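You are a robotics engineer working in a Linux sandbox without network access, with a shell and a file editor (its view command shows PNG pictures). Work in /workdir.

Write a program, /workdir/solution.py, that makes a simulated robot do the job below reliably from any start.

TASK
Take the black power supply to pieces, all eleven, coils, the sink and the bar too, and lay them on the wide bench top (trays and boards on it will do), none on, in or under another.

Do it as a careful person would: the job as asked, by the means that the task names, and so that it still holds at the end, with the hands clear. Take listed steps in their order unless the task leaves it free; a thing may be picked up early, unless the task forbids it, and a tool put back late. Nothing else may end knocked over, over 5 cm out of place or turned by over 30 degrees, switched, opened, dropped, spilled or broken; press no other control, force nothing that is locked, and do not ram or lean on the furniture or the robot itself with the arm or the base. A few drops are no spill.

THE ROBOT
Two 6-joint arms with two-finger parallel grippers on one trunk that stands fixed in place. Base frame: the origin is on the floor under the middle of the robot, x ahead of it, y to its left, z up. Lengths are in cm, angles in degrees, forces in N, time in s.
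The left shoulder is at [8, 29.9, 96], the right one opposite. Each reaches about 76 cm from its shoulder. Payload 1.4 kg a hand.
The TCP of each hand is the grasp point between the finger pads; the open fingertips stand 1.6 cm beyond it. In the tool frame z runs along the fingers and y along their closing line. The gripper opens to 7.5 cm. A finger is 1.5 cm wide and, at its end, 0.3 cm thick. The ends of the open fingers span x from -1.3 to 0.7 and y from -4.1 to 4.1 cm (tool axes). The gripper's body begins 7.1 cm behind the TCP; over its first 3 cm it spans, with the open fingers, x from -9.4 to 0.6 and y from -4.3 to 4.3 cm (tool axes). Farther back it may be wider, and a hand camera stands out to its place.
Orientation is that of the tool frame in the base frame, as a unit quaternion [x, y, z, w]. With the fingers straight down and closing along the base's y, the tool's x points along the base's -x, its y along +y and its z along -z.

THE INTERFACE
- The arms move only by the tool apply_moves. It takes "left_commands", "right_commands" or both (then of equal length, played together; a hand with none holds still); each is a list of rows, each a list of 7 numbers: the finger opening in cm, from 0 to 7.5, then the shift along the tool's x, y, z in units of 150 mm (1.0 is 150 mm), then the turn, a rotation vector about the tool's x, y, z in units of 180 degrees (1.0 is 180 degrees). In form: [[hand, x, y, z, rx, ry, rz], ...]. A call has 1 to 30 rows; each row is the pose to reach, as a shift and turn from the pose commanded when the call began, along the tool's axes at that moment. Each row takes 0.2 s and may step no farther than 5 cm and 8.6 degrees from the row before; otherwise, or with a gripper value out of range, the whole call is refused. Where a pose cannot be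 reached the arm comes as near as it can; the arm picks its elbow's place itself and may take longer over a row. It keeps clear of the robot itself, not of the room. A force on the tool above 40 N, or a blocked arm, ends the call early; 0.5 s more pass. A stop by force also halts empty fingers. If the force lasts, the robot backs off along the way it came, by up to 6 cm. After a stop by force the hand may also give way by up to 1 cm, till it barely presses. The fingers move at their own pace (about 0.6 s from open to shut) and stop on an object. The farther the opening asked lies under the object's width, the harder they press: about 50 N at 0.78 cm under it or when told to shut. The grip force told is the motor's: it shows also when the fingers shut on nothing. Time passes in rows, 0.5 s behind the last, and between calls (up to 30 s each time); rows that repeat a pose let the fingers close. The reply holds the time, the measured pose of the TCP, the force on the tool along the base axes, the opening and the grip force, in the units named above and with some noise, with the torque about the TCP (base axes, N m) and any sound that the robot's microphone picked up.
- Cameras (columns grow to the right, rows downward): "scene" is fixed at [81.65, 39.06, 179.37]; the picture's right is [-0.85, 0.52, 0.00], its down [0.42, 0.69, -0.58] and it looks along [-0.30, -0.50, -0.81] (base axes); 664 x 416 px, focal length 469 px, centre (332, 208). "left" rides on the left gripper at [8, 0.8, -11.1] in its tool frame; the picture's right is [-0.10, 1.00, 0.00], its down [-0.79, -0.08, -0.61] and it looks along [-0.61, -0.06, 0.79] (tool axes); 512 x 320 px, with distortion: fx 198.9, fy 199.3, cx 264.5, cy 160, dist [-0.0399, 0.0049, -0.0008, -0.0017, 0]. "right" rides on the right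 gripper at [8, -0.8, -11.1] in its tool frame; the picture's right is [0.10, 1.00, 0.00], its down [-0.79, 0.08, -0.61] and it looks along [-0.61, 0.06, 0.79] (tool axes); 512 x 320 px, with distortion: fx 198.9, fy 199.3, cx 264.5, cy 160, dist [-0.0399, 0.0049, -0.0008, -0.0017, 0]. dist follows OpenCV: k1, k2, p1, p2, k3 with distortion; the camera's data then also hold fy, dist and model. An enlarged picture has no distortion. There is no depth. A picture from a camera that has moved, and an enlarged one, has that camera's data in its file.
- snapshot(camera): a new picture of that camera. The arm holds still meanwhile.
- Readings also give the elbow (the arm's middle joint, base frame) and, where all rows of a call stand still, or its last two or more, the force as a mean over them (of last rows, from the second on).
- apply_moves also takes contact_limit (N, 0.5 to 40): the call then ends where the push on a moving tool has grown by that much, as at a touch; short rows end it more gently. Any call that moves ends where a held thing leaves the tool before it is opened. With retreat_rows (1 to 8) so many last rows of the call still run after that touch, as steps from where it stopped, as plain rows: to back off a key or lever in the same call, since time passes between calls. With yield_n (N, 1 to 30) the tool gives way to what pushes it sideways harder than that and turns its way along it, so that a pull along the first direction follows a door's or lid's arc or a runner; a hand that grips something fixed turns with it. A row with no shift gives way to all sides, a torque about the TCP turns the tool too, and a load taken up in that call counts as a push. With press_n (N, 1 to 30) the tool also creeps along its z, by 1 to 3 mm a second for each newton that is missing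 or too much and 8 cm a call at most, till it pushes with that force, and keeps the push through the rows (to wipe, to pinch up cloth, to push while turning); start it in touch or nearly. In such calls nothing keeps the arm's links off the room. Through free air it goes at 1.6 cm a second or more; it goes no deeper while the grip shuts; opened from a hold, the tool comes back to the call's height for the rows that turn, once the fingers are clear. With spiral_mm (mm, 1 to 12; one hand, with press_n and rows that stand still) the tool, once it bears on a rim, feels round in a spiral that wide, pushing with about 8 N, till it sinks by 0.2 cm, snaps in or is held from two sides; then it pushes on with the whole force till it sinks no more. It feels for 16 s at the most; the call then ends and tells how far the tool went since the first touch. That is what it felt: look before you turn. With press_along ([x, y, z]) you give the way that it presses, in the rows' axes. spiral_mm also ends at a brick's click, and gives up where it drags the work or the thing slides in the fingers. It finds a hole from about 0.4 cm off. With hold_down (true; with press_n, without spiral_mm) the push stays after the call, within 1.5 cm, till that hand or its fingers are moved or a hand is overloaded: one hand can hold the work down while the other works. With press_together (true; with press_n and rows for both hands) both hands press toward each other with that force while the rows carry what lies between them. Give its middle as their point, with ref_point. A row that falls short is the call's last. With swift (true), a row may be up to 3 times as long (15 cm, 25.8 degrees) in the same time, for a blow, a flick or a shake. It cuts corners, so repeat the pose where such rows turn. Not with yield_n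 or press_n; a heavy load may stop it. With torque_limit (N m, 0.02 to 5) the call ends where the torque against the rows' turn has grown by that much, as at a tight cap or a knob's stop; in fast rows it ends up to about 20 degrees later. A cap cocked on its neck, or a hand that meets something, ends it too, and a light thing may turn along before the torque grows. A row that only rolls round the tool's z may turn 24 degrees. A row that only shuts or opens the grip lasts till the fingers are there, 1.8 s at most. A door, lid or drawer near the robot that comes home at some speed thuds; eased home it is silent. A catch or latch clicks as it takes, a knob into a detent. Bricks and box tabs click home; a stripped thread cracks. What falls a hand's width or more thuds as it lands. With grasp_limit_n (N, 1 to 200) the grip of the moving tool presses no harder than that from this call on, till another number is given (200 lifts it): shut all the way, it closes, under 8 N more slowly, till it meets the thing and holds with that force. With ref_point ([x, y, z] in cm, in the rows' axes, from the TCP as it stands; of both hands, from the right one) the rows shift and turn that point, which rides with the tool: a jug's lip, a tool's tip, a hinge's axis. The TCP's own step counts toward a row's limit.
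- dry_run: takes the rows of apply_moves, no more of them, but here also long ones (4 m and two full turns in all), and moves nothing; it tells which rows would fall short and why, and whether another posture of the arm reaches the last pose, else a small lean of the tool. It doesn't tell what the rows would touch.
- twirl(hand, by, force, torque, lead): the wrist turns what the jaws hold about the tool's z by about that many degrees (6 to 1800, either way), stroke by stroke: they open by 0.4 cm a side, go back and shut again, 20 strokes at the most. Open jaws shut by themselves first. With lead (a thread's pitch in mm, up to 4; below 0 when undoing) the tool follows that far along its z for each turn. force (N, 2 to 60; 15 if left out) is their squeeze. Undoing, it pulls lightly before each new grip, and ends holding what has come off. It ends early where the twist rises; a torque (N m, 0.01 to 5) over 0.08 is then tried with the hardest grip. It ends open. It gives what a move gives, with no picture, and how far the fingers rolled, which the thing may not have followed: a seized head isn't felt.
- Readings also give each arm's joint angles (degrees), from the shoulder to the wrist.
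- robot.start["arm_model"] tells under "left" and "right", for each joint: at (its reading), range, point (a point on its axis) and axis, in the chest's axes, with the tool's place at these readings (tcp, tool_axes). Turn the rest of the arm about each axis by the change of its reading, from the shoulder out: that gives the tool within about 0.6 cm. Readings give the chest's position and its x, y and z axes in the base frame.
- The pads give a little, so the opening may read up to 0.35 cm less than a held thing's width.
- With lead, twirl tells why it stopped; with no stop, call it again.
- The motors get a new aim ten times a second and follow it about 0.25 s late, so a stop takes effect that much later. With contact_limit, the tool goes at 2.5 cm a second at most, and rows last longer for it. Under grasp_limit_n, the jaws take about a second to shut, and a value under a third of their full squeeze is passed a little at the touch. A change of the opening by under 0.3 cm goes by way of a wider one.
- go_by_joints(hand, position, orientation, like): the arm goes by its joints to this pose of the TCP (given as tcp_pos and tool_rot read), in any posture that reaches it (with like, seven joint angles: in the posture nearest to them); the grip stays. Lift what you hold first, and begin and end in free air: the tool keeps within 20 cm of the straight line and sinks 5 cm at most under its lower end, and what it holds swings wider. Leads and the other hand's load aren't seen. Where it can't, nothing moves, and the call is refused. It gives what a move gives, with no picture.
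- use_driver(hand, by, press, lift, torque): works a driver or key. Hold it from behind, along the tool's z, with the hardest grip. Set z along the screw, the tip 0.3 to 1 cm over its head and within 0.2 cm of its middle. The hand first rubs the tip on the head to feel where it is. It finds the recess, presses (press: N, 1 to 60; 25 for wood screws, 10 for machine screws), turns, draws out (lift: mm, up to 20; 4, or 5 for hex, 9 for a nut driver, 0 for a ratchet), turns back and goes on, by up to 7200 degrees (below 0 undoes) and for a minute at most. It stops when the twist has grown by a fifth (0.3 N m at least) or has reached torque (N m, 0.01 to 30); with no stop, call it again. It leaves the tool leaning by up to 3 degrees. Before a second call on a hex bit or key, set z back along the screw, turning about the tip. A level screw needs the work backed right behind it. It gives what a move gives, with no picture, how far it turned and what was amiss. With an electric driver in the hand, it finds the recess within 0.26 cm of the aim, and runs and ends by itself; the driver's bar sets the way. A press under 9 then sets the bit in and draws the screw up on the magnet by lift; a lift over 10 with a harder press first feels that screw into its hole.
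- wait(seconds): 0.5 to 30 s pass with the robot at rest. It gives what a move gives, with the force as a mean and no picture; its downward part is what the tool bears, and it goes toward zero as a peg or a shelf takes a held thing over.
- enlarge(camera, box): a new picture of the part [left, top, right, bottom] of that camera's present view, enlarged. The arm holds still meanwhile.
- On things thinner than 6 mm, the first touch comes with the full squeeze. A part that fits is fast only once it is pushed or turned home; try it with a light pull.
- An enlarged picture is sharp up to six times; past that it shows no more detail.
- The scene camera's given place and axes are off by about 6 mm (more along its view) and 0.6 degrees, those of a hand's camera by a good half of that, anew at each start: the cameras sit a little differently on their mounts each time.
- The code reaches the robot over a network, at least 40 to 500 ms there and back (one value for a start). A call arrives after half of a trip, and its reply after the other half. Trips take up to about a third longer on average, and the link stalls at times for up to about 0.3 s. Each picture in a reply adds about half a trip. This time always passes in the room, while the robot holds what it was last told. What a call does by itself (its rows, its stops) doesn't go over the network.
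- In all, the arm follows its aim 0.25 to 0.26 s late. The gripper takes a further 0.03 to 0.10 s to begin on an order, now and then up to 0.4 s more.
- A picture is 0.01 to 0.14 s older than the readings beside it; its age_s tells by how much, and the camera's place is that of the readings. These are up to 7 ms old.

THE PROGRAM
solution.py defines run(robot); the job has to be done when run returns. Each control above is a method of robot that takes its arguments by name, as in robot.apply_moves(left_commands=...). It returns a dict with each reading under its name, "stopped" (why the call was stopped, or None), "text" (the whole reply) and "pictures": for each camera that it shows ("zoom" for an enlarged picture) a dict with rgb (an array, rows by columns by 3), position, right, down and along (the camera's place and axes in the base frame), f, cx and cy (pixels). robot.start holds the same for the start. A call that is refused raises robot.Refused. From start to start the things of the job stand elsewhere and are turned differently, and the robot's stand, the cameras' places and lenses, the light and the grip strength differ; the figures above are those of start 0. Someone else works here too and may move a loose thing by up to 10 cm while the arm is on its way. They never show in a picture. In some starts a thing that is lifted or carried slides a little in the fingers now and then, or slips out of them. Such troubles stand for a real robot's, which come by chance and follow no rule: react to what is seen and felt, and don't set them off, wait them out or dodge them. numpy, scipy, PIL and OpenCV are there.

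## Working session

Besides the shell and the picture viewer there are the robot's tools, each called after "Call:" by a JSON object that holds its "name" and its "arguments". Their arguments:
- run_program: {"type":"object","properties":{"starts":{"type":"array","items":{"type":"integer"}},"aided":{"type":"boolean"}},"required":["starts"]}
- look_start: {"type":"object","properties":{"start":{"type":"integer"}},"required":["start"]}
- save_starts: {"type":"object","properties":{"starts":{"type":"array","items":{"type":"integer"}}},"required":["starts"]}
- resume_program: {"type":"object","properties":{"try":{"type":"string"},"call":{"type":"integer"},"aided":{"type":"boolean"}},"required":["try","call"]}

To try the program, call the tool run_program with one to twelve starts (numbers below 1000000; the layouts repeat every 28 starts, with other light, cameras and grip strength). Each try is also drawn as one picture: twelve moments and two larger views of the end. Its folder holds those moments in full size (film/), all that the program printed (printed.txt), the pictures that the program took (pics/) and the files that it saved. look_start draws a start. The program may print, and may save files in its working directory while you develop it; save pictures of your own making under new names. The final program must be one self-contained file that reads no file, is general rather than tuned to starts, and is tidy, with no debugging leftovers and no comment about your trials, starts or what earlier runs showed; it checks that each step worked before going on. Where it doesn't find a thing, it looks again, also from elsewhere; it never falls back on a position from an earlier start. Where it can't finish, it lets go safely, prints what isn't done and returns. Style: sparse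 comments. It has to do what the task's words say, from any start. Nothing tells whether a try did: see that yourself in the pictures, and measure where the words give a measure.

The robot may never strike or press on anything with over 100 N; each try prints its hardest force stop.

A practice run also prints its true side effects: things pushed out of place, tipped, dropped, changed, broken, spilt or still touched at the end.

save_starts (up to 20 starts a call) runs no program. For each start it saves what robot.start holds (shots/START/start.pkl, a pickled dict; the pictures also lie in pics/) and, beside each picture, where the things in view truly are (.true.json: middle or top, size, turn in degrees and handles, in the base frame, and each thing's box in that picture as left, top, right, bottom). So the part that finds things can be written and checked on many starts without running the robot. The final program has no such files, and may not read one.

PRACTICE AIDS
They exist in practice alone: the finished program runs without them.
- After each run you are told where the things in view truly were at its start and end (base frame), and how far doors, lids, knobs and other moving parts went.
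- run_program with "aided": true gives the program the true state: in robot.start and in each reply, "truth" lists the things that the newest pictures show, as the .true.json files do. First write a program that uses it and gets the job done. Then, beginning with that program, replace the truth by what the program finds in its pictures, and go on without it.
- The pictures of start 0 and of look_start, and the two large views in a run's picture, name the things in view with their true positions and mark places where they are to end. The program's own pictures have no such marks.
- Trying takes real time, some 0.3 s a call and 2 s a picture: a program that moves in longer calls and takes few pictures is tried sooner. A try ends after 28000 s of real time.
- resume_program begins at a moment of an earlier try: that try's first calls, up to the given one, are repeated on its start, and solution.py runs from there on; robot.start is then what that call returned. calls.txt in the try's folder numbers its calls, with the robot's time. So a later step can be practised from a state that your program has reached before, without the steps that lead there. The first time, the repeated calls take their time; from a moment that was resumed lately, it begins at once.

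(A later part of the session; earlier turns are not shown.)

```bash
cd /workdir && wc -l src/*.py && cat src/a_core.py
```

```text
  487 src/a_core.py
  218 src/b_vision.py
   81 src/c_bench.py
  269 src/c_search.py
  932 src/d_job.py
 1987 total
"""Takes the black power supply to pieces and lays the pieces apart on the bench."""
import itertools

import cv2
import numpy as np
from scipy.ndimage import gaussian_filter, map_coordinates
from scipy.spatial.transform import Rotation

BENCH_Z = 76.0
UP = np.array([0.0, 0.0, 1.0])
JOINTS = [0, 1, 3, 4, 5, 6]
LIMITS = np.array([[-148, 173], [-88, 118], [2, 175], [-88, 88], [2, 178], [-118, 118]], float)
UPPER_ARM, FOREARM, WRIST_LINK, ELBOW_BEND = 26.4, 25.223, 7.4, 13.76
WRIST = np.array([-4.4, 0.0, -16.63])
STIFFNESS = np.array([80.0, 80, 80, 40, 15, 10])
FLIP = np.diag([-1.0, 1.0, -1.0])
TIP = np.array([0.0, 0.0, 1.65])
PAD = np.array([0.0, 0.0, 1.0])
FREE_AIR = 88.3


class Trouble(Exception):
    pass


def rot(axis, deg):
    a = np.radians(np.asarray(deg, float))
    i, j = (axis + 1) % 3, (axis + 2) % 3
    m = np.zeros(a.shape + (3, 3))
    m[..., axis, axis] = 1
    m[..., i, i] = m[..., j, j] = np.cos(a)
    m[..., j, i] = np.sin(a)
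    m[..., i, j] = -np.sin(a)
    return m


def rz(deg):
    return rot(2, deg)


def from_rv(deg):
    return Rotation.from_rotvec(deg, degrees=True).as_matrix()


def to_rv(m):
    return Rotation.from_matrix(m).as_rotvec(degrees=True)


def mv(m, v):
    return np.einsum("...ij,...j->...i", m, v)


def tr(m):
    return np.swapaxes(m, -1, -2)


def wrap(deg):
    return (deg + 180) % 360 - 180


def norm(v):
    return np.linalg.norm(v, axis=-1)


def unit(v):
    return v / (norm(v)[..., None] + 1e-9)


def lattice(*spans):
    axes = [np.linspace(a, b, n) for a, b, n in spans]
    return np.stack(np.meshgrid(*axes), -1).reshape(-1, len(axes))


def corners(box):
    return lattice(*[(a, b, 2) for a, b in np.reshape(box, (3, 2))])


def box_axes(box):
    """The edge directions and lengths of a box given by its corners."""
    edges = box[[2, 4, 1]] - box[0]
    return edges / norm(edges)[:, None], norm(edges)


def levelling(box, toward=UP):
    """The least turn that brings the face of the box that looks this way to the top."""
    normals = np.vstack([box_axes(box)[0], -box_axes(box)[0]])
    normal = normals[np.argmax(normals @ toward)]
    pivot = np.cross(normal, UP)
    return from_rv(unit(pivot) * np.degrees(np.arctan2(norm(pivot), normal[2])))


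def upright(box):
    """The box as it stands once it has settled on the bench."""
    turn = levelling(box)
    level = (box - box.mean(0)) @ turn.T
    foot = box.mean(0) - level[:, 2].max() * turn[2]
    return level + [foot[0], foot[1], BENCH_Z + level[:, 2].max()]


def box_distance(points, boxes):
    """How far each point lies outside the nearest box (below 0: inside)."""
    least = np.full(points.shape[:-1], 99.0)
    for box in boxes:
        axes, size = box_axes(box)
        d = np.abs((points - box.mean(0)) @ axes.T) - size / 2
        least = np.minimum(least, norm(np.maximum(d, 0)) + np.minimum(d.max(-1), 0))
    return least


def clearance(points, boxes):
    return min(points[..., 2].min() - BENCH_Z, box_distance(points, boxes).min())


def hand(yaw, lean=0.0, roll=0.0):
    """Fingers down, camera behind them; lean swings the tips ahead."""
    return rz(yaw) @ rot(1, -np.asarray(lean, float)) @ FLIP @ rz(roll)


def hand_points(opening, step=1.3):
    """Points on the fingers, the gripper's body and the camera, in the tool's frame."""
    points = []
    for h in np.arange(0, 6.6, step / 1.6):
        back = np.interp(h, (0, 5, 6.5), (-0.7, -4.9, -9.4))
        thick = np.interp(h, (0, 2.8, 6.9), (0.3, 0.75, 2.1))
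        for x in np.linspace(back, 0.6, 2 + int(-back / step / 1.5)):
            points += [(x, s * (opening / 2 + t), TIP[2] - h) for s in (-1, 1) for t in (0, thick)]
    return np.vstack([points, lattice((-9.4, 0.6, 6), (-4.3, 4.3, 5), (-7.1, -7.1, 1)),
                      lattice((6.8, 10.3, 3), (-2.1, 2.1, 3), (-13.8, -10, 2))])


OPEN_HAND = hand_points(7.5, 4)


def lowest(p, R):
    return p[..., 2] + (R[..., 2, :] @ OPEN_HAND.T).min(-1)


def forward(q, sign):
    turn = rz(-sign * q[..., 0])
    a = np.radians(np.stack([q[..., 1], q[..., 1] + q[..., 2] - ELBOW_BEND, q[..., 1:4].sum(-1)], -1))
    links = np.array([UPPER_ARM, FOREARM, WRIST_LINK])
    wrist = turn[..., 0] * (2 + np.sin(a) @ links)[..., None] + UP * (np.cos(a) @ links)[..., None]
    R = (turn @ rot(1, q[..., 1:4].sum(-1) - 180) @ rot(0, sign * (q[..., 4] - 90))
         @ rz(sign * q[..., 5]) @ FLIP)
    return wrist + [6, 30 * sign, 96] - R @ WRIST, R


def inverse(p, R, sign):
    """Joint angles, and how many degrees they keep from their limits (below 0: out of reach)."""
    w = p + R @ WRIST - [6, 30 * sign, 96]
    azimuth = np.degrees(np.arctan2(w[..., 1], w[..., 0]))
    m = rz(-azimuth) @ R @ FLIP
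    pitch = np.degrees(np.arctan2(m[..., 0, 2], m[..., 2, 2]))
    tilt = np.degrees(np.arcsin(np.clip(-m[..., 1, 2], -1, 1)))
    roll = np.degrees(np.arctan2(m[..., 1, 0], m[..., 1, 1]))
    r = norm(w[..., :2]) - 2 + WRIST_LINK * np.sin(np.radians(pitch))
    h = w[..., 2] + WRIST_LINK * np.cos(np.radians(pitch))
    cos = (r * r + h * h - UPPER_ARM ** 2 - FOREARM ** 2) / (2 * UPPER_ARM * FOREARM)
    bend = np.arccos(np.clip(cos, -1, 1))
    q1 = np.degrees(np.arctan2(r, h) - np.arctan2(FOREARM * np.sin(bend), UPPER_ARM + FOREARM * np.cos(bend)))
    q2 = np.degrees(bend) + ELBOW_BEND
    q = np.stack([-sign * azimuth, q1, q2, pitch + 180 - q1 - q2, 90 + sign * tilt, sign * roll], -1)
    margin = np.minimum(q - LIMITS[:, 0], LIMITS[:, 1] - q).min(-1)
    return q, np.minimum(margin, np.where(cos < 1, np.degrees(bend), 100 * (1 - cos)) - 22)


def braced(p, R, sign, force, most_give=6.2):
    """The pose to command so that the soft arm, held at p, R, pushes with this force."""
    q = inverse(p, R, sign)[0]
    p0, R0 = forward(q, sign)
    levers = (forward(q + 0.1 * np.eye(6), sign)[0] - p0) / np.radians(0.1) / 100
    give = np.degrees(levers @ force / STIFFNESS)
    p1, R1 = forward(q + give / max(1, np.abs(give).max() / most_give), sign)
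    return p + p1 - p0, R1 @ R0.T @ R


class Camera:
    """A picture and the pose it was taken from: x_camera = R (x - c)."""

    def __init__(self, pic, R=None, c=None):
        self.pic = pic
        self.f = pic["f"]
        self.centre = np.array([pic["cx"], pic["cy"]]) - 0.5
        if R is None:
            u, _, v = np.linalg.svd(np.array([pic["right"], pic["down"], pic["along"]]))
            R, c = u @ v, np.array(pic["position"], float)
        self.R, self.c = R, c

    def project(self, x):
        v = (np.asarray(x) - self.c) @ self.R.T
        return self.f * v[..., :2] / np.maximum(v[..., 2:], 0.5) + self.centre

    def ray(self, u):
        d = (np.asarray(u, float) - self.centre) / self.f
        return np.concatenate([d, np.ones(d.shape[:-1] + (1,))], -1) @ self.R

    def hit(self, u, z):
        d = self.ray(u)
        return self.c + d * (z - self.c[2]) / d[..., 2:]

    def into(self, R, t):
        return Camera(self.pic, self.R @ R, R.T @ (self.c - t))

    def inside(self, u, border=0):
        h, w = self.pic["rgb"].shape[:2]
        return ((u >= border) & (u <= [w - 1 - border, h - 1 - border])).all(-1)

    def flatten(self, image, z, x0, y0, nx, ny, step):
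        """The image as it lies on the level plane z; columns run along x, rows along y."""
        x, y = np.meshgrid(x0 + step * np.arange(nx), y0 + step * np.arange(ny))
        u = self.project(np.dstack([x, y, np.full_like(x, z)])).astype(np.float32)
        return cv2.remap(image, u[..., 0], u[..., 1], cv2.INTER_LINEAR), self.inside(u)


# Errors of one arm: joint zeros, shift and turn of its base, turn of its camera,
# and a shift and turn that hold only near the present posture.
ARM_SPREAD = np.array([1.2, 1.2, 1.2, 3.5, 2.0, 2.0] + [1.2] * 3 + [0.6] * 3 + [0.4] * 3
                      + [0.1] * 3 + [0.2] * 3)
FINGER_TIP = np.array([0.55, 0.0, 1.68])


class Filter:
    """Kalman filter over both arms' errors and the supply's x, y and yaw."""

    def __init__(self):
        self.x = np.zeros(45)
        self.P = np.diag(np.r_[ARM_SPREAD, ARM_SPREAD, 3, 3, 10] ** 2)

    @property
    def supply(self):
        return rz(self.x[44]), np.array([self.x[42], self.x[43], BENCH_Z])

    def loosen_supply(self, cm, deg):
        self.P[42:, 42:] += np.diag([cm, cm, deg]) ** 2

    def forget_local(self, arm, travel):
        k = np.arange(15, 21) + arm.first
        keep = np.exp(-travel / 15)
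        self.x[k] *= keep
        self.P[k] *= keep
        self.P[:, k] *= keep
        self.P[k, k] += (1 - keep ** 2) * ARM_SPREAD[15:] ** 2

    def predict(self, arm, pic, x=None):
        """The camera in the supply's frame, and its Jacobian (shift in cm, turn in degrees)."""
        xs = (self.x if x is None else x) + np.vstack([np.zeros(45), 0.01 * np.eye(45)])
        R, c = arm.camera_pose(pic, xs[:, arm.first:arm.first + 21])
        turn = rz(xs[:, 44])
        c = mv(tr(turn), c - np.c_[xs[:, 42:44], np.full(46, BENCH_Z)])
        R = R @ turn
        return Camera(pic, R[0], c[0]), np.c_[c[1:] - c[0], to_rv(tr(R[1:]) @ R[0])].T / 0.01

    def surprise(self, arm, seen, noise):
        cam, J = self.predict(arm, seen.pic)
        e = np.r_[seen.c - cam.c, to_rv(seen.R.T @ cam.R)]
        return e @ np.linalg.solve(J @ self.P @ J.T + noise, e)

    def update(self, arm, seen, noise):
        x = self.x
        for _ in range(3):
            cam, J = self.predict(arm, seen.pic, x)
            e = np.r_[seen.c - cam.c, to_rv(seen.R.T @ cam.R)] + J @ (x - self.x)
            gain = self.P @ J.T @ np.linalg.inv(J @ self.P @ J.T + noise)
            x = self.x + gain @ e
        self.x = x
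        self.P = self.P - gain @ J @ self.P
        self.P = (self.P + self.P.T) / 2


class Arm:
    """One arm, moved in true bench coordinates through the filter's model of its errors."""

    def __init__(self, robot, name, belief):
        self.robot, self.name, self.belief = robot, name, belief
        self.sign = s = 1 if name == "left" else -1
        self.first = 0 if s > 0 else 21
        self.reply = robot.start
        self.cmd = self.read()
        self.opening = 7.5
        self.adrift = False
        self.load = self.other = None
        self.cam_at = np.array([8.04, 0.78 * s, -11.07])
        u, _, v = np.linalg.svd([[-0.0972 * s, 0.9953, 0], [-0.787, -0.077 * s, -0.612],
                                 [-0.6091, -0.0593 * s, 0.7909]])
        self.cam_axes = u @ v
        self.tip_seen = self.cam_axes @ (FINGER_TIP - self.cam_at)

    def get(self, key):
        return np.array(self.reply[self.name + "_" + key], float)

    def read(self):
        return self.get("tcp_pos"), Rotation.from_quat(self.get("tool_rot")).as_matrix()

    @property
    def errors(self):
        return self.belief.x[self.first:self.first + 21]

    @property
    def width(self):
        return float(self.get("grip_width"))

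    def true(self, p, R, e=None):
        e = self.errors if e is None else e
        q = inverse(p, R, self.sign)[0]
        p0, R0 = forward(q, self.sign)
        p1, R1 = forward(q + e[..., :6], self.sign)
        base, turn = np.array([6, 30 * self.sign, 96]), from_rv(e[..., 9:12])
        p = mv(turn, p1 + p - p0 - base) + base + e[..., 6:9] + e[..., 15:18]
        return p, from_rv(e[..., 18:21]) @ turn @ R1 @ tr(R0) @ R

    def to_read(self, p, R):
        rp, rR = p, R
        for _ in range(4):
            tp, tR = self.true(rp, rR)
            rp, rR = rp + p - tp, from_rv(to_rv(R @ tr(tR) @ rR))
        return rp, rR

    def pose(self):
        return self.true(*self.read())

    def aim(self):
        return self.true(*self.cmd)

    def margin(self, p, R):
        return inverse(*self.to_read(p, R), self.sign)[1]

    def mounted(self, p, R, e=None):
        e = self.errors if e is None else e
        axes = self.cam_axes @ from_rv(e[..., 12:15])
        return axes @ tr(R), p + mv(R, FINGER_TIP - mv(tr(axes), self.tip_seen))

    def tool_in(self, pic, e=None):
        cam = Camera(pic)
        R = cam.R.T @ self.cam_axes
        return self.true(cam.c - R @ self.cam_at, R, e)

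    def camera_pose(self, pic, e=None):
        return self.mounted(*self.tool_in(pic, e), e)

    def pixels(self, points, p, R):
        """Where points would lie in the whole picture, were the hand at p, R."""
        axes, c = self.mounted(p, R)
        v = (points - c[..., None, :]) @ tr(axes)
        return 199 * v[..., :2] / np.maximum(v[..., 2:], 0.5) + [264.5, 160]

    def enlarge(self, box):
        box = [int(round(v)) for v in box]
        return self.robot.enlarge(camera=self.name, box=box)["pictures"]["zoom"]

    def photo(self, points, border=8):
        u = np.clip(self.pixels(np.asarray(points, float), *self.pose()), 0, [512, 320])
        low, high = u.min(0) - border, u.max(0) + border
        half = np.clip(((high - low) / [3.2, 2]).max(), 27, 160) * np.array([1.6, 1])
        middle = np.clip((low + high) / 2, half, [512, 320] - half)
        pic = self.enlarge(np.r_[middle - half, middle + half])
        return Camera(pic, *self.camera_pose(pic))

    def bearing(self, p):
        return np.degrees(np.arctan2(p[..., 1] - 30 * self.sign, p[..., 0] - 6))

    def leaned(self, p, R):
        """R, leaned away from the shoulder as far as it takes to reach p."""
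        axis = -rz(self.bearing(p))[:, 1]
        options = from_rv(np.arange(0, 41, 2)[:, None] * axis) @ R
        margins = self.margin(np.tile(p, (len(options), 1)), options)
        return options[np.argmax(margins >= min(3, margins.max()))]

    def viewpoint(self, target, distance, swing=0, tilt=10):
        """A pose that shows the target clear of the fingers, from as steeply above as can be reached."""
        tilts, turn = np.arange(tilt, 71, 3), self.bearing(target) + swing
        R = hand(turn, tilts - 16)
        p = target + distance * (rz(turn) @ rot(1, -tilts))[..., 2] - R @ self.cam_at
        p[:, 2] += np.maximum(FREE_AIR + 1 - lowest(p, R), 0)
        margins = self.margin(p, R)
        if margins.max() < 8 and abs(swing) > 10:
            return self.viewpoint(target, distance, swing * 0.75, tilt)
        best = np.argmax(margins >= min(8, margins.max()))
        return p[best], R[best]

    def play(self, ps, Rs, opening=None, **options):
        """Runs poses given as readings; returns why it stopped early, or None."""
        q, margin = inverse(ps, Rs, self.sign)
        if margin.min() < min(-14, inverse(*self.cmd, self.sign)[1] - 1):
            raise Trouble(f"the {self.name} arm cannot reach there")
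        (p0, R0), (p1, R1) = forward(q, self.sign), forward(np.clip(q, *(LIMITS + [0.7, -0.7]).T), self.sign)
        ps, Rs = ps + p1 - p0, R1 @ tr(R0) @ Rs
        if opening is not None:
            self.opening = float(np.clip(opening, 0, 7.5))
        for i in range(0, len(ps), 30):
            p0, R0 = self.cmd
            p, R = ps[i:i + 30], Rs[i:i + 30]
            rows = np.c_[np.full(len(p), self.opening), (p - p0) @ R0 / 15, to_rv(R0.T @ R) / 180]
            self.reply = self.robot.apply_moves(**{self.name + "_commands": rows.tolist()}, **options)
            self.cmd = p[-1], R[-1]
            self.belief.forget_local(self, norm(p[-1] - p0) + norm(to_rv(R0.T @ R[-1])) / 5)
            stop = self.reply["stopped"]
            if "row's line" in self.reply["text"]:
                line = np.linspace(np.vstack([p0, p[:-1]]), p, 10).reshape(-1, 3)
                k = np.argmin(norm(line - self.read()[0]))
                self.cmd, self.adrift = (line[k], R[k % len(p)]), True
            elif stop or "out of reach" in self.reply["text"] and norm(self.read()[0] - p[-1]) > 3:
                self.cmd, self.adrift = self.read(), True
                stop = stop or "out of reach"
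            elif "out of reach" in self.reply["text"]:
                self.adrift = True
            if stop:
                if self.other.name + " hand" in stop:
                    self.other.reply, self.other.adrift = self.reply, True
                    self.other.cmd = self.other.read()
                return stop
        return None

    def move(self, way, opening=None, step=2.5, turn=8.0, hold=0, **options):
        """Straight lines through the true poses in way; a third item sets that leg's step."""
        p0, R0 = self.cmd
        ps, Rs = [], []
        for leg in way:
            p, R = self.to_read(np.asarray(leg[0], float), leg[1])
            rv = to_rv(R0.T @ R)
            n = int(max(norm(p - p0) / (leg[2] if len(leg) > 2 else step), norm(rv) / turn)) + 1
            t = np.arange(1, n + 1)[:, None] / n
            ps += list(p0 + t * (p - p0))
            Rs += list(R0 @ from_rv(t * rv))
            p0, R0 = p, R
        return self.play(np.array(ps + [p0] * hold), np.array(Rs + [R0] * hold), opening, **options)

    def shift(self, by, **options):
        p, R = self.aim()
        return self.move([(p + by, R)], **options)

    def approach(self, p, R, **options):
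        """Moves so that the hand itself, with its present sag, ends at p, R."""
        (at, S), (aim, T) = self.pose(), self.aim()
        return self.move([(p + aim - at, T @ S.T @ R)], **options)

    def rise(self):
        p, R = self.aim()
        lacking = FREE_AIR - lowest(p, R)
        if lacking > 0.4:
            top = p + lacking * UP
            self.move([(p + min(lacking, 5) * UP, self.leaned(p + min(lacking, 5) * UP, R), 1.5),
                       (top, self.leaned(top, R))])

    def travel(self, p, R, opening=None):
        """The empty hand goes by the joints, above all that stands on the bench."""
        self.rise()
        start = inverse(*self.cmd, self.sign)[0]
        end, margin = inverse(*self.to_read(np.asarray(p, float), R), self.sign)
        if margin < -2:
            raise Trouble(f"the {self.name} arm cannot reach there")
        q = np.linspace(start, end, 200)
        ps, Rs = forward(q, self.sign)
        low = lowest(ps, Rs)
        sag = np.maximum(min(low[0], low[-1]) - low, 0)
        q[:, 1] -= np.degrees(sag / norm(ps[:, :2] - [6, 30 * self.sign]))
        ps, Rs = forward(q, self.sign)
        steps = np.maximum(norm(np.diff(ps, axis=0)) / 4.5, norm(to_rv(tr(Rs[:-1]) @ Rs[1:])) / 14)
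        length = np.r_[0, np.cumsum(steps + 1e-6)]
        t = np.linspace(0, 1, int(length[-1] * 1.1) + 3)[1:]
        rows = np.minimum(np.searchsorted(length, length[-1] * (t - np.sin(2 * np.pi * t) / 14)), 199)
        if self.play(ps[rows], Rs[rows], opening, swift=True):
            raise Trouble(f"the {self.name} arm was stopped on its way")
        if self.adrift:
            self.reply = self.robot.go_by_joints(hand=self.name, position=self.cmd[0].tolist(),
                                                 orientation=Rotation.from_matrix(self.cmd[1]).as_quat().tolist(),
                                                 like=self.get("joint angles").tolist())
            self.adrift = False

    def grip(self, opening, rows=1, **options):
        return self.play(np.array([self.cmd[0]] * rows), np.array([self.cmd[1]] * rows), opening, **options)

    def settle(self, p, R, within=0.1, tries=2):
        """Works off what friction and sag leave between the hand and p, R."""
        goal = self.to_read(np.asarray(p, float), R)
        for _ in range(tries):
            at = self.read()
            miss, twist = goal[0] - at[0], to_rv(goal[1] @ at[1].T)
            if norm(miss) < within and norm(twist) < 1:
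                break
            miss, twist = miss / max(1, norm(miss) / 1.5), twist / max(1, norm(twist) / 5)
            if self.play((self.cmd[0] + miss)[None], (from_rv(twist) @ self.cmd[1])[None]):
                break
        return norm(goal[0] - self.read()[0])

    def lag(self):
        """How far the hand hangs under its command."""
        return self.cmd[0][2] - self.read()[0][2]
```

```bash
cd /workdir && cat src/b_vision.py
```

```text
def brightness(pic):
    return cv2.GaussianBlur(np.sqrt(pic["rgb"].astype(np.float32).mean(2) / 255), (0, 0), 0.6)


def outline(x0, x1, y0, y1, z, sign=0):
    c = np.array([(x0, y0, z), (x1, y0, z), (x1, y1, z), (x0, y1, z)], float)
    return [(c[i], c[(i + 1) % 4], sign) for i in range(4)]


def dots(edges, step=0.25):
    """Points along edges, with their direction and the sign of the step in brightness."""
    points, along, signs = [], [], []
    for a, b, sign in edges:
        a, b = np.array(a, float), np.array(b, float)
        n = max(2, int(norm(b - a) / step))
        points += list(a + (np.arange(n)[:, None] + 0.5) / n * (b - a))
        along += [unit(b - a)] * n
        signs += [sign] * n
    return np.array(points), np.array(along), np.array(signs)


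def seek_edges(cam, image, model, reach, least=0.035):
    points, along, signs = model
    u = cam.project(points)
    d = unit(cam.project(points + 0.05 * along) - u)
    n = np.c_[-d[:, 1], d[:, 0]]
    s = np.arange(-reach - 1, reach + 1.01, 0.5)
    line = u[:, None] + s[:, None] * n[:, None]
    profile = sum(map_coordinates(image, np.moveaxis(line + k * d[:, None], 2, 0)[::-1], order=1, mode="nearest")
                  for k in (-1, 0, 1)) / 3
    slope, s = profile[:, 2:] - profile[:, :-2], s[1:-1]
    slope = np.where(signs[:, None] == 0, np.abs(slope), slope * signs[:, None])
    j = np.clip(np.argmax(slope * np.exp(-0.3 * (s / reach) ** 2), 1), 1, len(s) - 2)
    a, b, c = (slope[np.arange(len(j)), j + k] for k in (-1, 0, 1))
    off = s[j] + 0.5 * np.clip(0.5 * (a - c) / np.minimum(a - 2 * b + c, -1e-6), -1, 1)
    return u + off[:, None] * n, n, (b > least) & cam.inside(u, 2)


def fit_edges(cam, image, model, spread, reaches=(12, 6, 3, 2, 2), least=0.035):
    """Moves the camera till the model's edges meet the picture's; gives the fit's information too."""
    points, start, prior = model[0], cam, np.linalg.inv(spread)
    for reach in reaches:
        found, n, ok = seek_edges(cam, image, model, reach, least)
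        scale = max(0.4, reach / 4)
        for _ in range(5):
            v = (points - cam.c) @ cam.R.T
            miss = ((cam.project(points) - found) * n).sum(1)
            a = np.c_[n, -(n * v[:, :2]).sum(1) / v[:, 2]] * cam.f / v[:, 2:] @ cam.R
            J = np.c_[-a, np.radians(np.cross(a, points - cam.c))]
            w = ok / (1 + (miss / scale) ** 2) ** 2 / (2 * scale) ** 2
            info = J.T @ (J * w[:, None])
            e = np.r_[cam.c - start.c, to_rv(cam.R.T @ start.R)]
            d = -np.linalg.solve(info + prior, J.T @ (w * miss) + prior @ e)
            cam = Camera(cam.pic, cam.R @ from_rv(d[3:]).T, cam.c + d[:3])
    miss = ((cam.project(points) - found) * n).sum(1)
    return cam, ok & (np.abs(miss) < 0.9), info


# The supply's own frame: origin under its middle, the fan's wall toward -y.
HOOD_TOP = 8.4
RATING = (-6.7, -2.08, -5.5, -1.28)
SCRAP = (2.16, 6.22, 3.29, 4.74)
LABELS = outline(*RATING, HOOD_TOP, -1) + outline(*SCRAP, HOOD_TOP, -1)
LABEL_EDGES, HOOD_EDGES = dots(LABELS), dots(LABELS + outline(-7.5, 7.5, -7, 7, HOOD_TOP, 1))
HOOD = (-7.5, 7.5, -7, 7, 0.3, 10.6)
SHELL = (-7.5, 7.5, -7, 7, 0, HOOD_TOP)
SCREWS = {"near screw": (5.0, -6.2), "far screw": (-5.0, 6.2)}
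CHASSIS = [(-7.25, 7.25, -7, 7, 0, 0.2), (-7.25, 7.25, 6.8, 7, 0, 8.25), (1.1, 7.25, -7, -6.8, 0, 8.25),
           (-7.25, 1.1, -7, -6.8, 0, 1), (4.2, 5.8, -6.8, -5.6, 8.05, 8.25), (-5.8, -4.2, 5.6, 6.8, 8.05, 8.25)]
PIECES = {
    "fan": [(-6.9, 0.9, -6.65, -4.35, 0.2, 8.15)],
    "bar": [(2.35, 6.25, -4.7, -2.5, 5.1, 6.5)],
    "sink": [(3.6, 4.8, -0.6, 4.6, 1, 5.8)],
    "coils": [(1.85, 4.25, -5.4, -1.8, 1.4, 5.1), (4.35, 6.75, -5.4, -1.8, 1.4, 5.1)],
    "core": [(2.35, 6.25, -4.7, -2.5, 0.2, 1.4), (2.4, 3.6, -4.7, -2.5, 1.4, 5.1), (5, 6.2, -4.7, -2.5, 1.4, 5.1)],
    "board": [(-6.8, 6.8, -1.4, 5.4, 0.84, 1), (-1.7, 1.7, 1.4, 2.6, 1, 4.1), (-1.3, 1.3, 0.4, 3.6, 1.4, 3.7)],
}
CAPS = [(-5.1, 0.6), (-5.1, 3.4)]
SMALL_CAPS = [(x - 0.28, x + 0.28, y - 0.28, y + 0.28, 1, 2.25)
              for x, y in ((-3, -0.5), (2.6, -0.55), (6, 0), (6, 4.2), (-2.8, 4.4))]


def bounds(boxes):
    b = np.reshape(boxes, (-1, 3, 2))
    return np.c_[b[..., 0].min(0), b[..., 1].max(0)].ravel()


def silhouette(box, c):
    b, edges = np.reshape(box, (3, 2)), []
    facing = np.c_[c < b[:, 0], c > b[:, 1]]
    for k, s, t in np.ndindex(3, 2, 2):
        i, j = (k + 1) % 3, (k + 2) % 3
        if facing[i, s] != facing[j, t]:
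            e = np.zeros((2, 3))
            e[:, k], e[:, i], e[:, j] = b[k], b[i, s], b[j, t]
            edges.append((e[0], e[1], 0))
    return edges


def hidden(points, c, boxes):
    b = np.reshape(boxes, (-1, 1, 3, 2)) + [0.03, -0.03]
    t = (b - points[:, :, None]) / (c - points + 1e-9)[:, :, None]
    return (np.maximum(t.min(-1).max(-1), 0) < t.max(-1).min(-1)).any(0)


def ring(x, y, z, r):
    a = np.linspace(0, 2 * np.pi, 15)
    p = np.c_[x + r * np.cos(a), y + r * np.sin(a), np.full(15, z)]
    return [(p[i], p[i + 1], 0) for i in range(14)]


class Shape:
    """Boxes whose outlines show, further lines on them, and boxes that only hide."""

    def __init__(self, boxes, lines=(), screens=()):
        self.boxes, self.lines, self.screens = list(boxes), list(lines), list(screens)

    def edges(self, c, step=0.25):
        model = dots(sum((silhouette(b, c) for b in self.boxes), self.lines), step)
        shown = ~hidden(model[0], c, self.boxes + self.screens)
        return tuple(v[shown] for v in model)


def open_supply(names):
    shape = Shape(CHASSIS + [b for n in names for b in PIECES[n]])
    if "board" in names:
        shape.lines = [e for x, y in CAPS for e in ring(x, y, 4.4, 0.75)]
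        shape.screens = [(x - 0.9, x + 0.9, y - 0.9, y + 0.9, 1, 4.35) for x, y in CAPS]
    return shape


def edge_maps(pic, spread):
    """Strength of the picture's edges in eight directions, spread by so many pixels."""
    rgb = cv2.GaussianBlur(np.sqrt(pic["rgb"].astype(np.float32) / 255), (0, 0), 1.0)
    gx, gy = cv2.Sobel(rgb, -1, 1, 0) / 8, cv2.Sobel(rgb, -1, 0, 1) / 8
    channel = np.argmax(gx ** 2 + gy ** 2, 2)[..., None]
    gx, gy = (np.take_along_axis(g, channel, 2)[..., 0] for g in (gx, gy))
    strength, angle = np.clip((np.hypot(gx, gy) - 0.008) / 0.02, 0, 1), np.arctan2(gy, gx)
    n, maps = 2 * int(max(spread, 1)) + 1, []
    for a in np.arange(8) * np.pi / 8:
        e = (strength * np.clip(np.cos(2 * (angle - a)) * 4 - 3, 0, 1)).astype(np.float32)
        maps.append(cv2.blur(cv2.dilate(cv2.blur(e, (3, 3)), np.ones((n, n))), (n, n)))
    return np.array(maps) - 0.5 * np.mean(maps, 0)


def match_shape(cam, shape, reach, turns, step):
    """Slides and turns the shape on its level till it fits best; gives the camera in its frame."""
    maps = edge_maps(cam.pic, step * cam.f / norm(cam.c - 4 * UP) / 2)
    span = (-reach, reach, 2 * int(reach / step) + 1)
    shifts, best = lattice(span, span, (0, 0, 1)), (-1, cam)
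    for turn in turns:
        c = cam.into(rz(turn), np.zeros(3))
        points, along, _ = shape.edges(c.c, 0.8)
        d = c.project(points + 0.05 * along) - c.project(points)
        direction = np.round(np.arctan2(d[:, 1], d[:, 0]) / np.pi * 8 + 4).astype(int) % 8
        v = ((points - c.c) @ c.R.T).astype(np.float32) + (shifts @ c.R.T).astype(np.float32)[:, None]
        u = c.f * v[..., :2] / np.maximum(v[..., 2:], 0.5) + c.centre
        seen = c.inside(u)
        u = np.where(seen[..., None], u + 0.5, 0).astype(np.int32)
        scores = np.where(seen, maps[direction, u[..., 1], u[..., 0]], 0.1).mean(1)
        if scores.max() > best[0]:
            best = scores.max(), c.into(np.eye(3), shifts[scores.argmax()])
    return best


def match_hood(cam, image, reach, turns, step=0.15):
    n, m = int(6.8 / step), int(reach / step)
    x, y = np.meshgrid(*[np.arange(-n, n + 1) * step] * 2)
    pattern = np.zeros(x.shape, np.float32)
    for x0, x1, y0, y1 in (RATING, SCRAP):
        pattern[(x > x0) & (x < x1) & (y > y0) & (y < y1)] = 1
    best = (-1, cam)
    for turn in turns:
        turned = cam.into(rz(turn), np.zeros(3))
        flat, seen = turned.flatten(image, HOOD_TOP, *[-(n + m) * step] * 2, *[2 * (n + m) + 1] * 2, step)
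        flat[~seen] = 0.4
        _, score, _, at = cv2.minMaxLoc(cv2.matchTemplate(flat, pattern, cv2.TM_CCOEFF_NORMED))
        if score > best[0]:
            best = score, turned.into(np.eye(3), np.r_[(np.array(at) - m) * step, 0])
    return best


def fit_hood(cam, image, spread):
    cam = fit_edges(cam, image, LABEL_EDGES, spread, (12, 8, 5, 3))[0]
    return fit_edges(cam, image, HOOD_EDGES, spread, (6, 3, 2, 2))


def find_tip(cam, image, guess):
    """Pixel of a dark fingertip against the bare bench, or None."""
    x0, y0 = (cam.project(guess) - [30, 26]).astype(int)
    part = cv2.resize(image[y0:y0 + 70, x0:x0 + 60], None, fx=4, fy=4, interpolation=cv2.INTER_CUBIC)
    dark, light = np.percentile(part, [5, 70])
    _, labels = cv2.connectedComponents((part < (dark + light) / 2).astype(np.uint8))
    if light - dark < 0.15 or not labels[-1].any():
        return None
    finger = labels == np.bincount(labels[-1][labels[-1] > 0]).argmax()
    widths = finger.sum(1)
    top = np.argmax(widths >= 12)
    if not 8 < top < 200 or widths[top + 20] > 70 or widths[top + 60] > 130:
        return None
    return np.array([x0 + (np.nonzero(finger[top + 6:top + 14])[1].mean() + 0.5) / 4, y0 + top / 4]) - 0.5


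def measure_tips(arm, pic):
    """The point midway between the open fingertips, in the camera's axes."""
    cam, image = Camera(pic, arm.cam_axes, arm.cam_at), brightness(pic)
    half = np.array([0, arm.width / 2 + 0.17, 0])
    tips = [find_tip(cam, image, FINGER_TIP + s * half) for s in (-1, 1)]
    if tips[0] is None or tips[1] is None:
        return None
    a, b = cam.ray(tips)
    reach, left_over = np.linalg.lstsq(np.c_[-a, b], 2 * half, rcond=None)[:2]
    middle = (reach[0] * a + reach[1] * b) / 2
    if left_over[0] > 0.25 ** 2 or norm(middle + cam.c - FINGER_TIP) > 1.5:
        return None
    return arm.cam_axes @ middle
```

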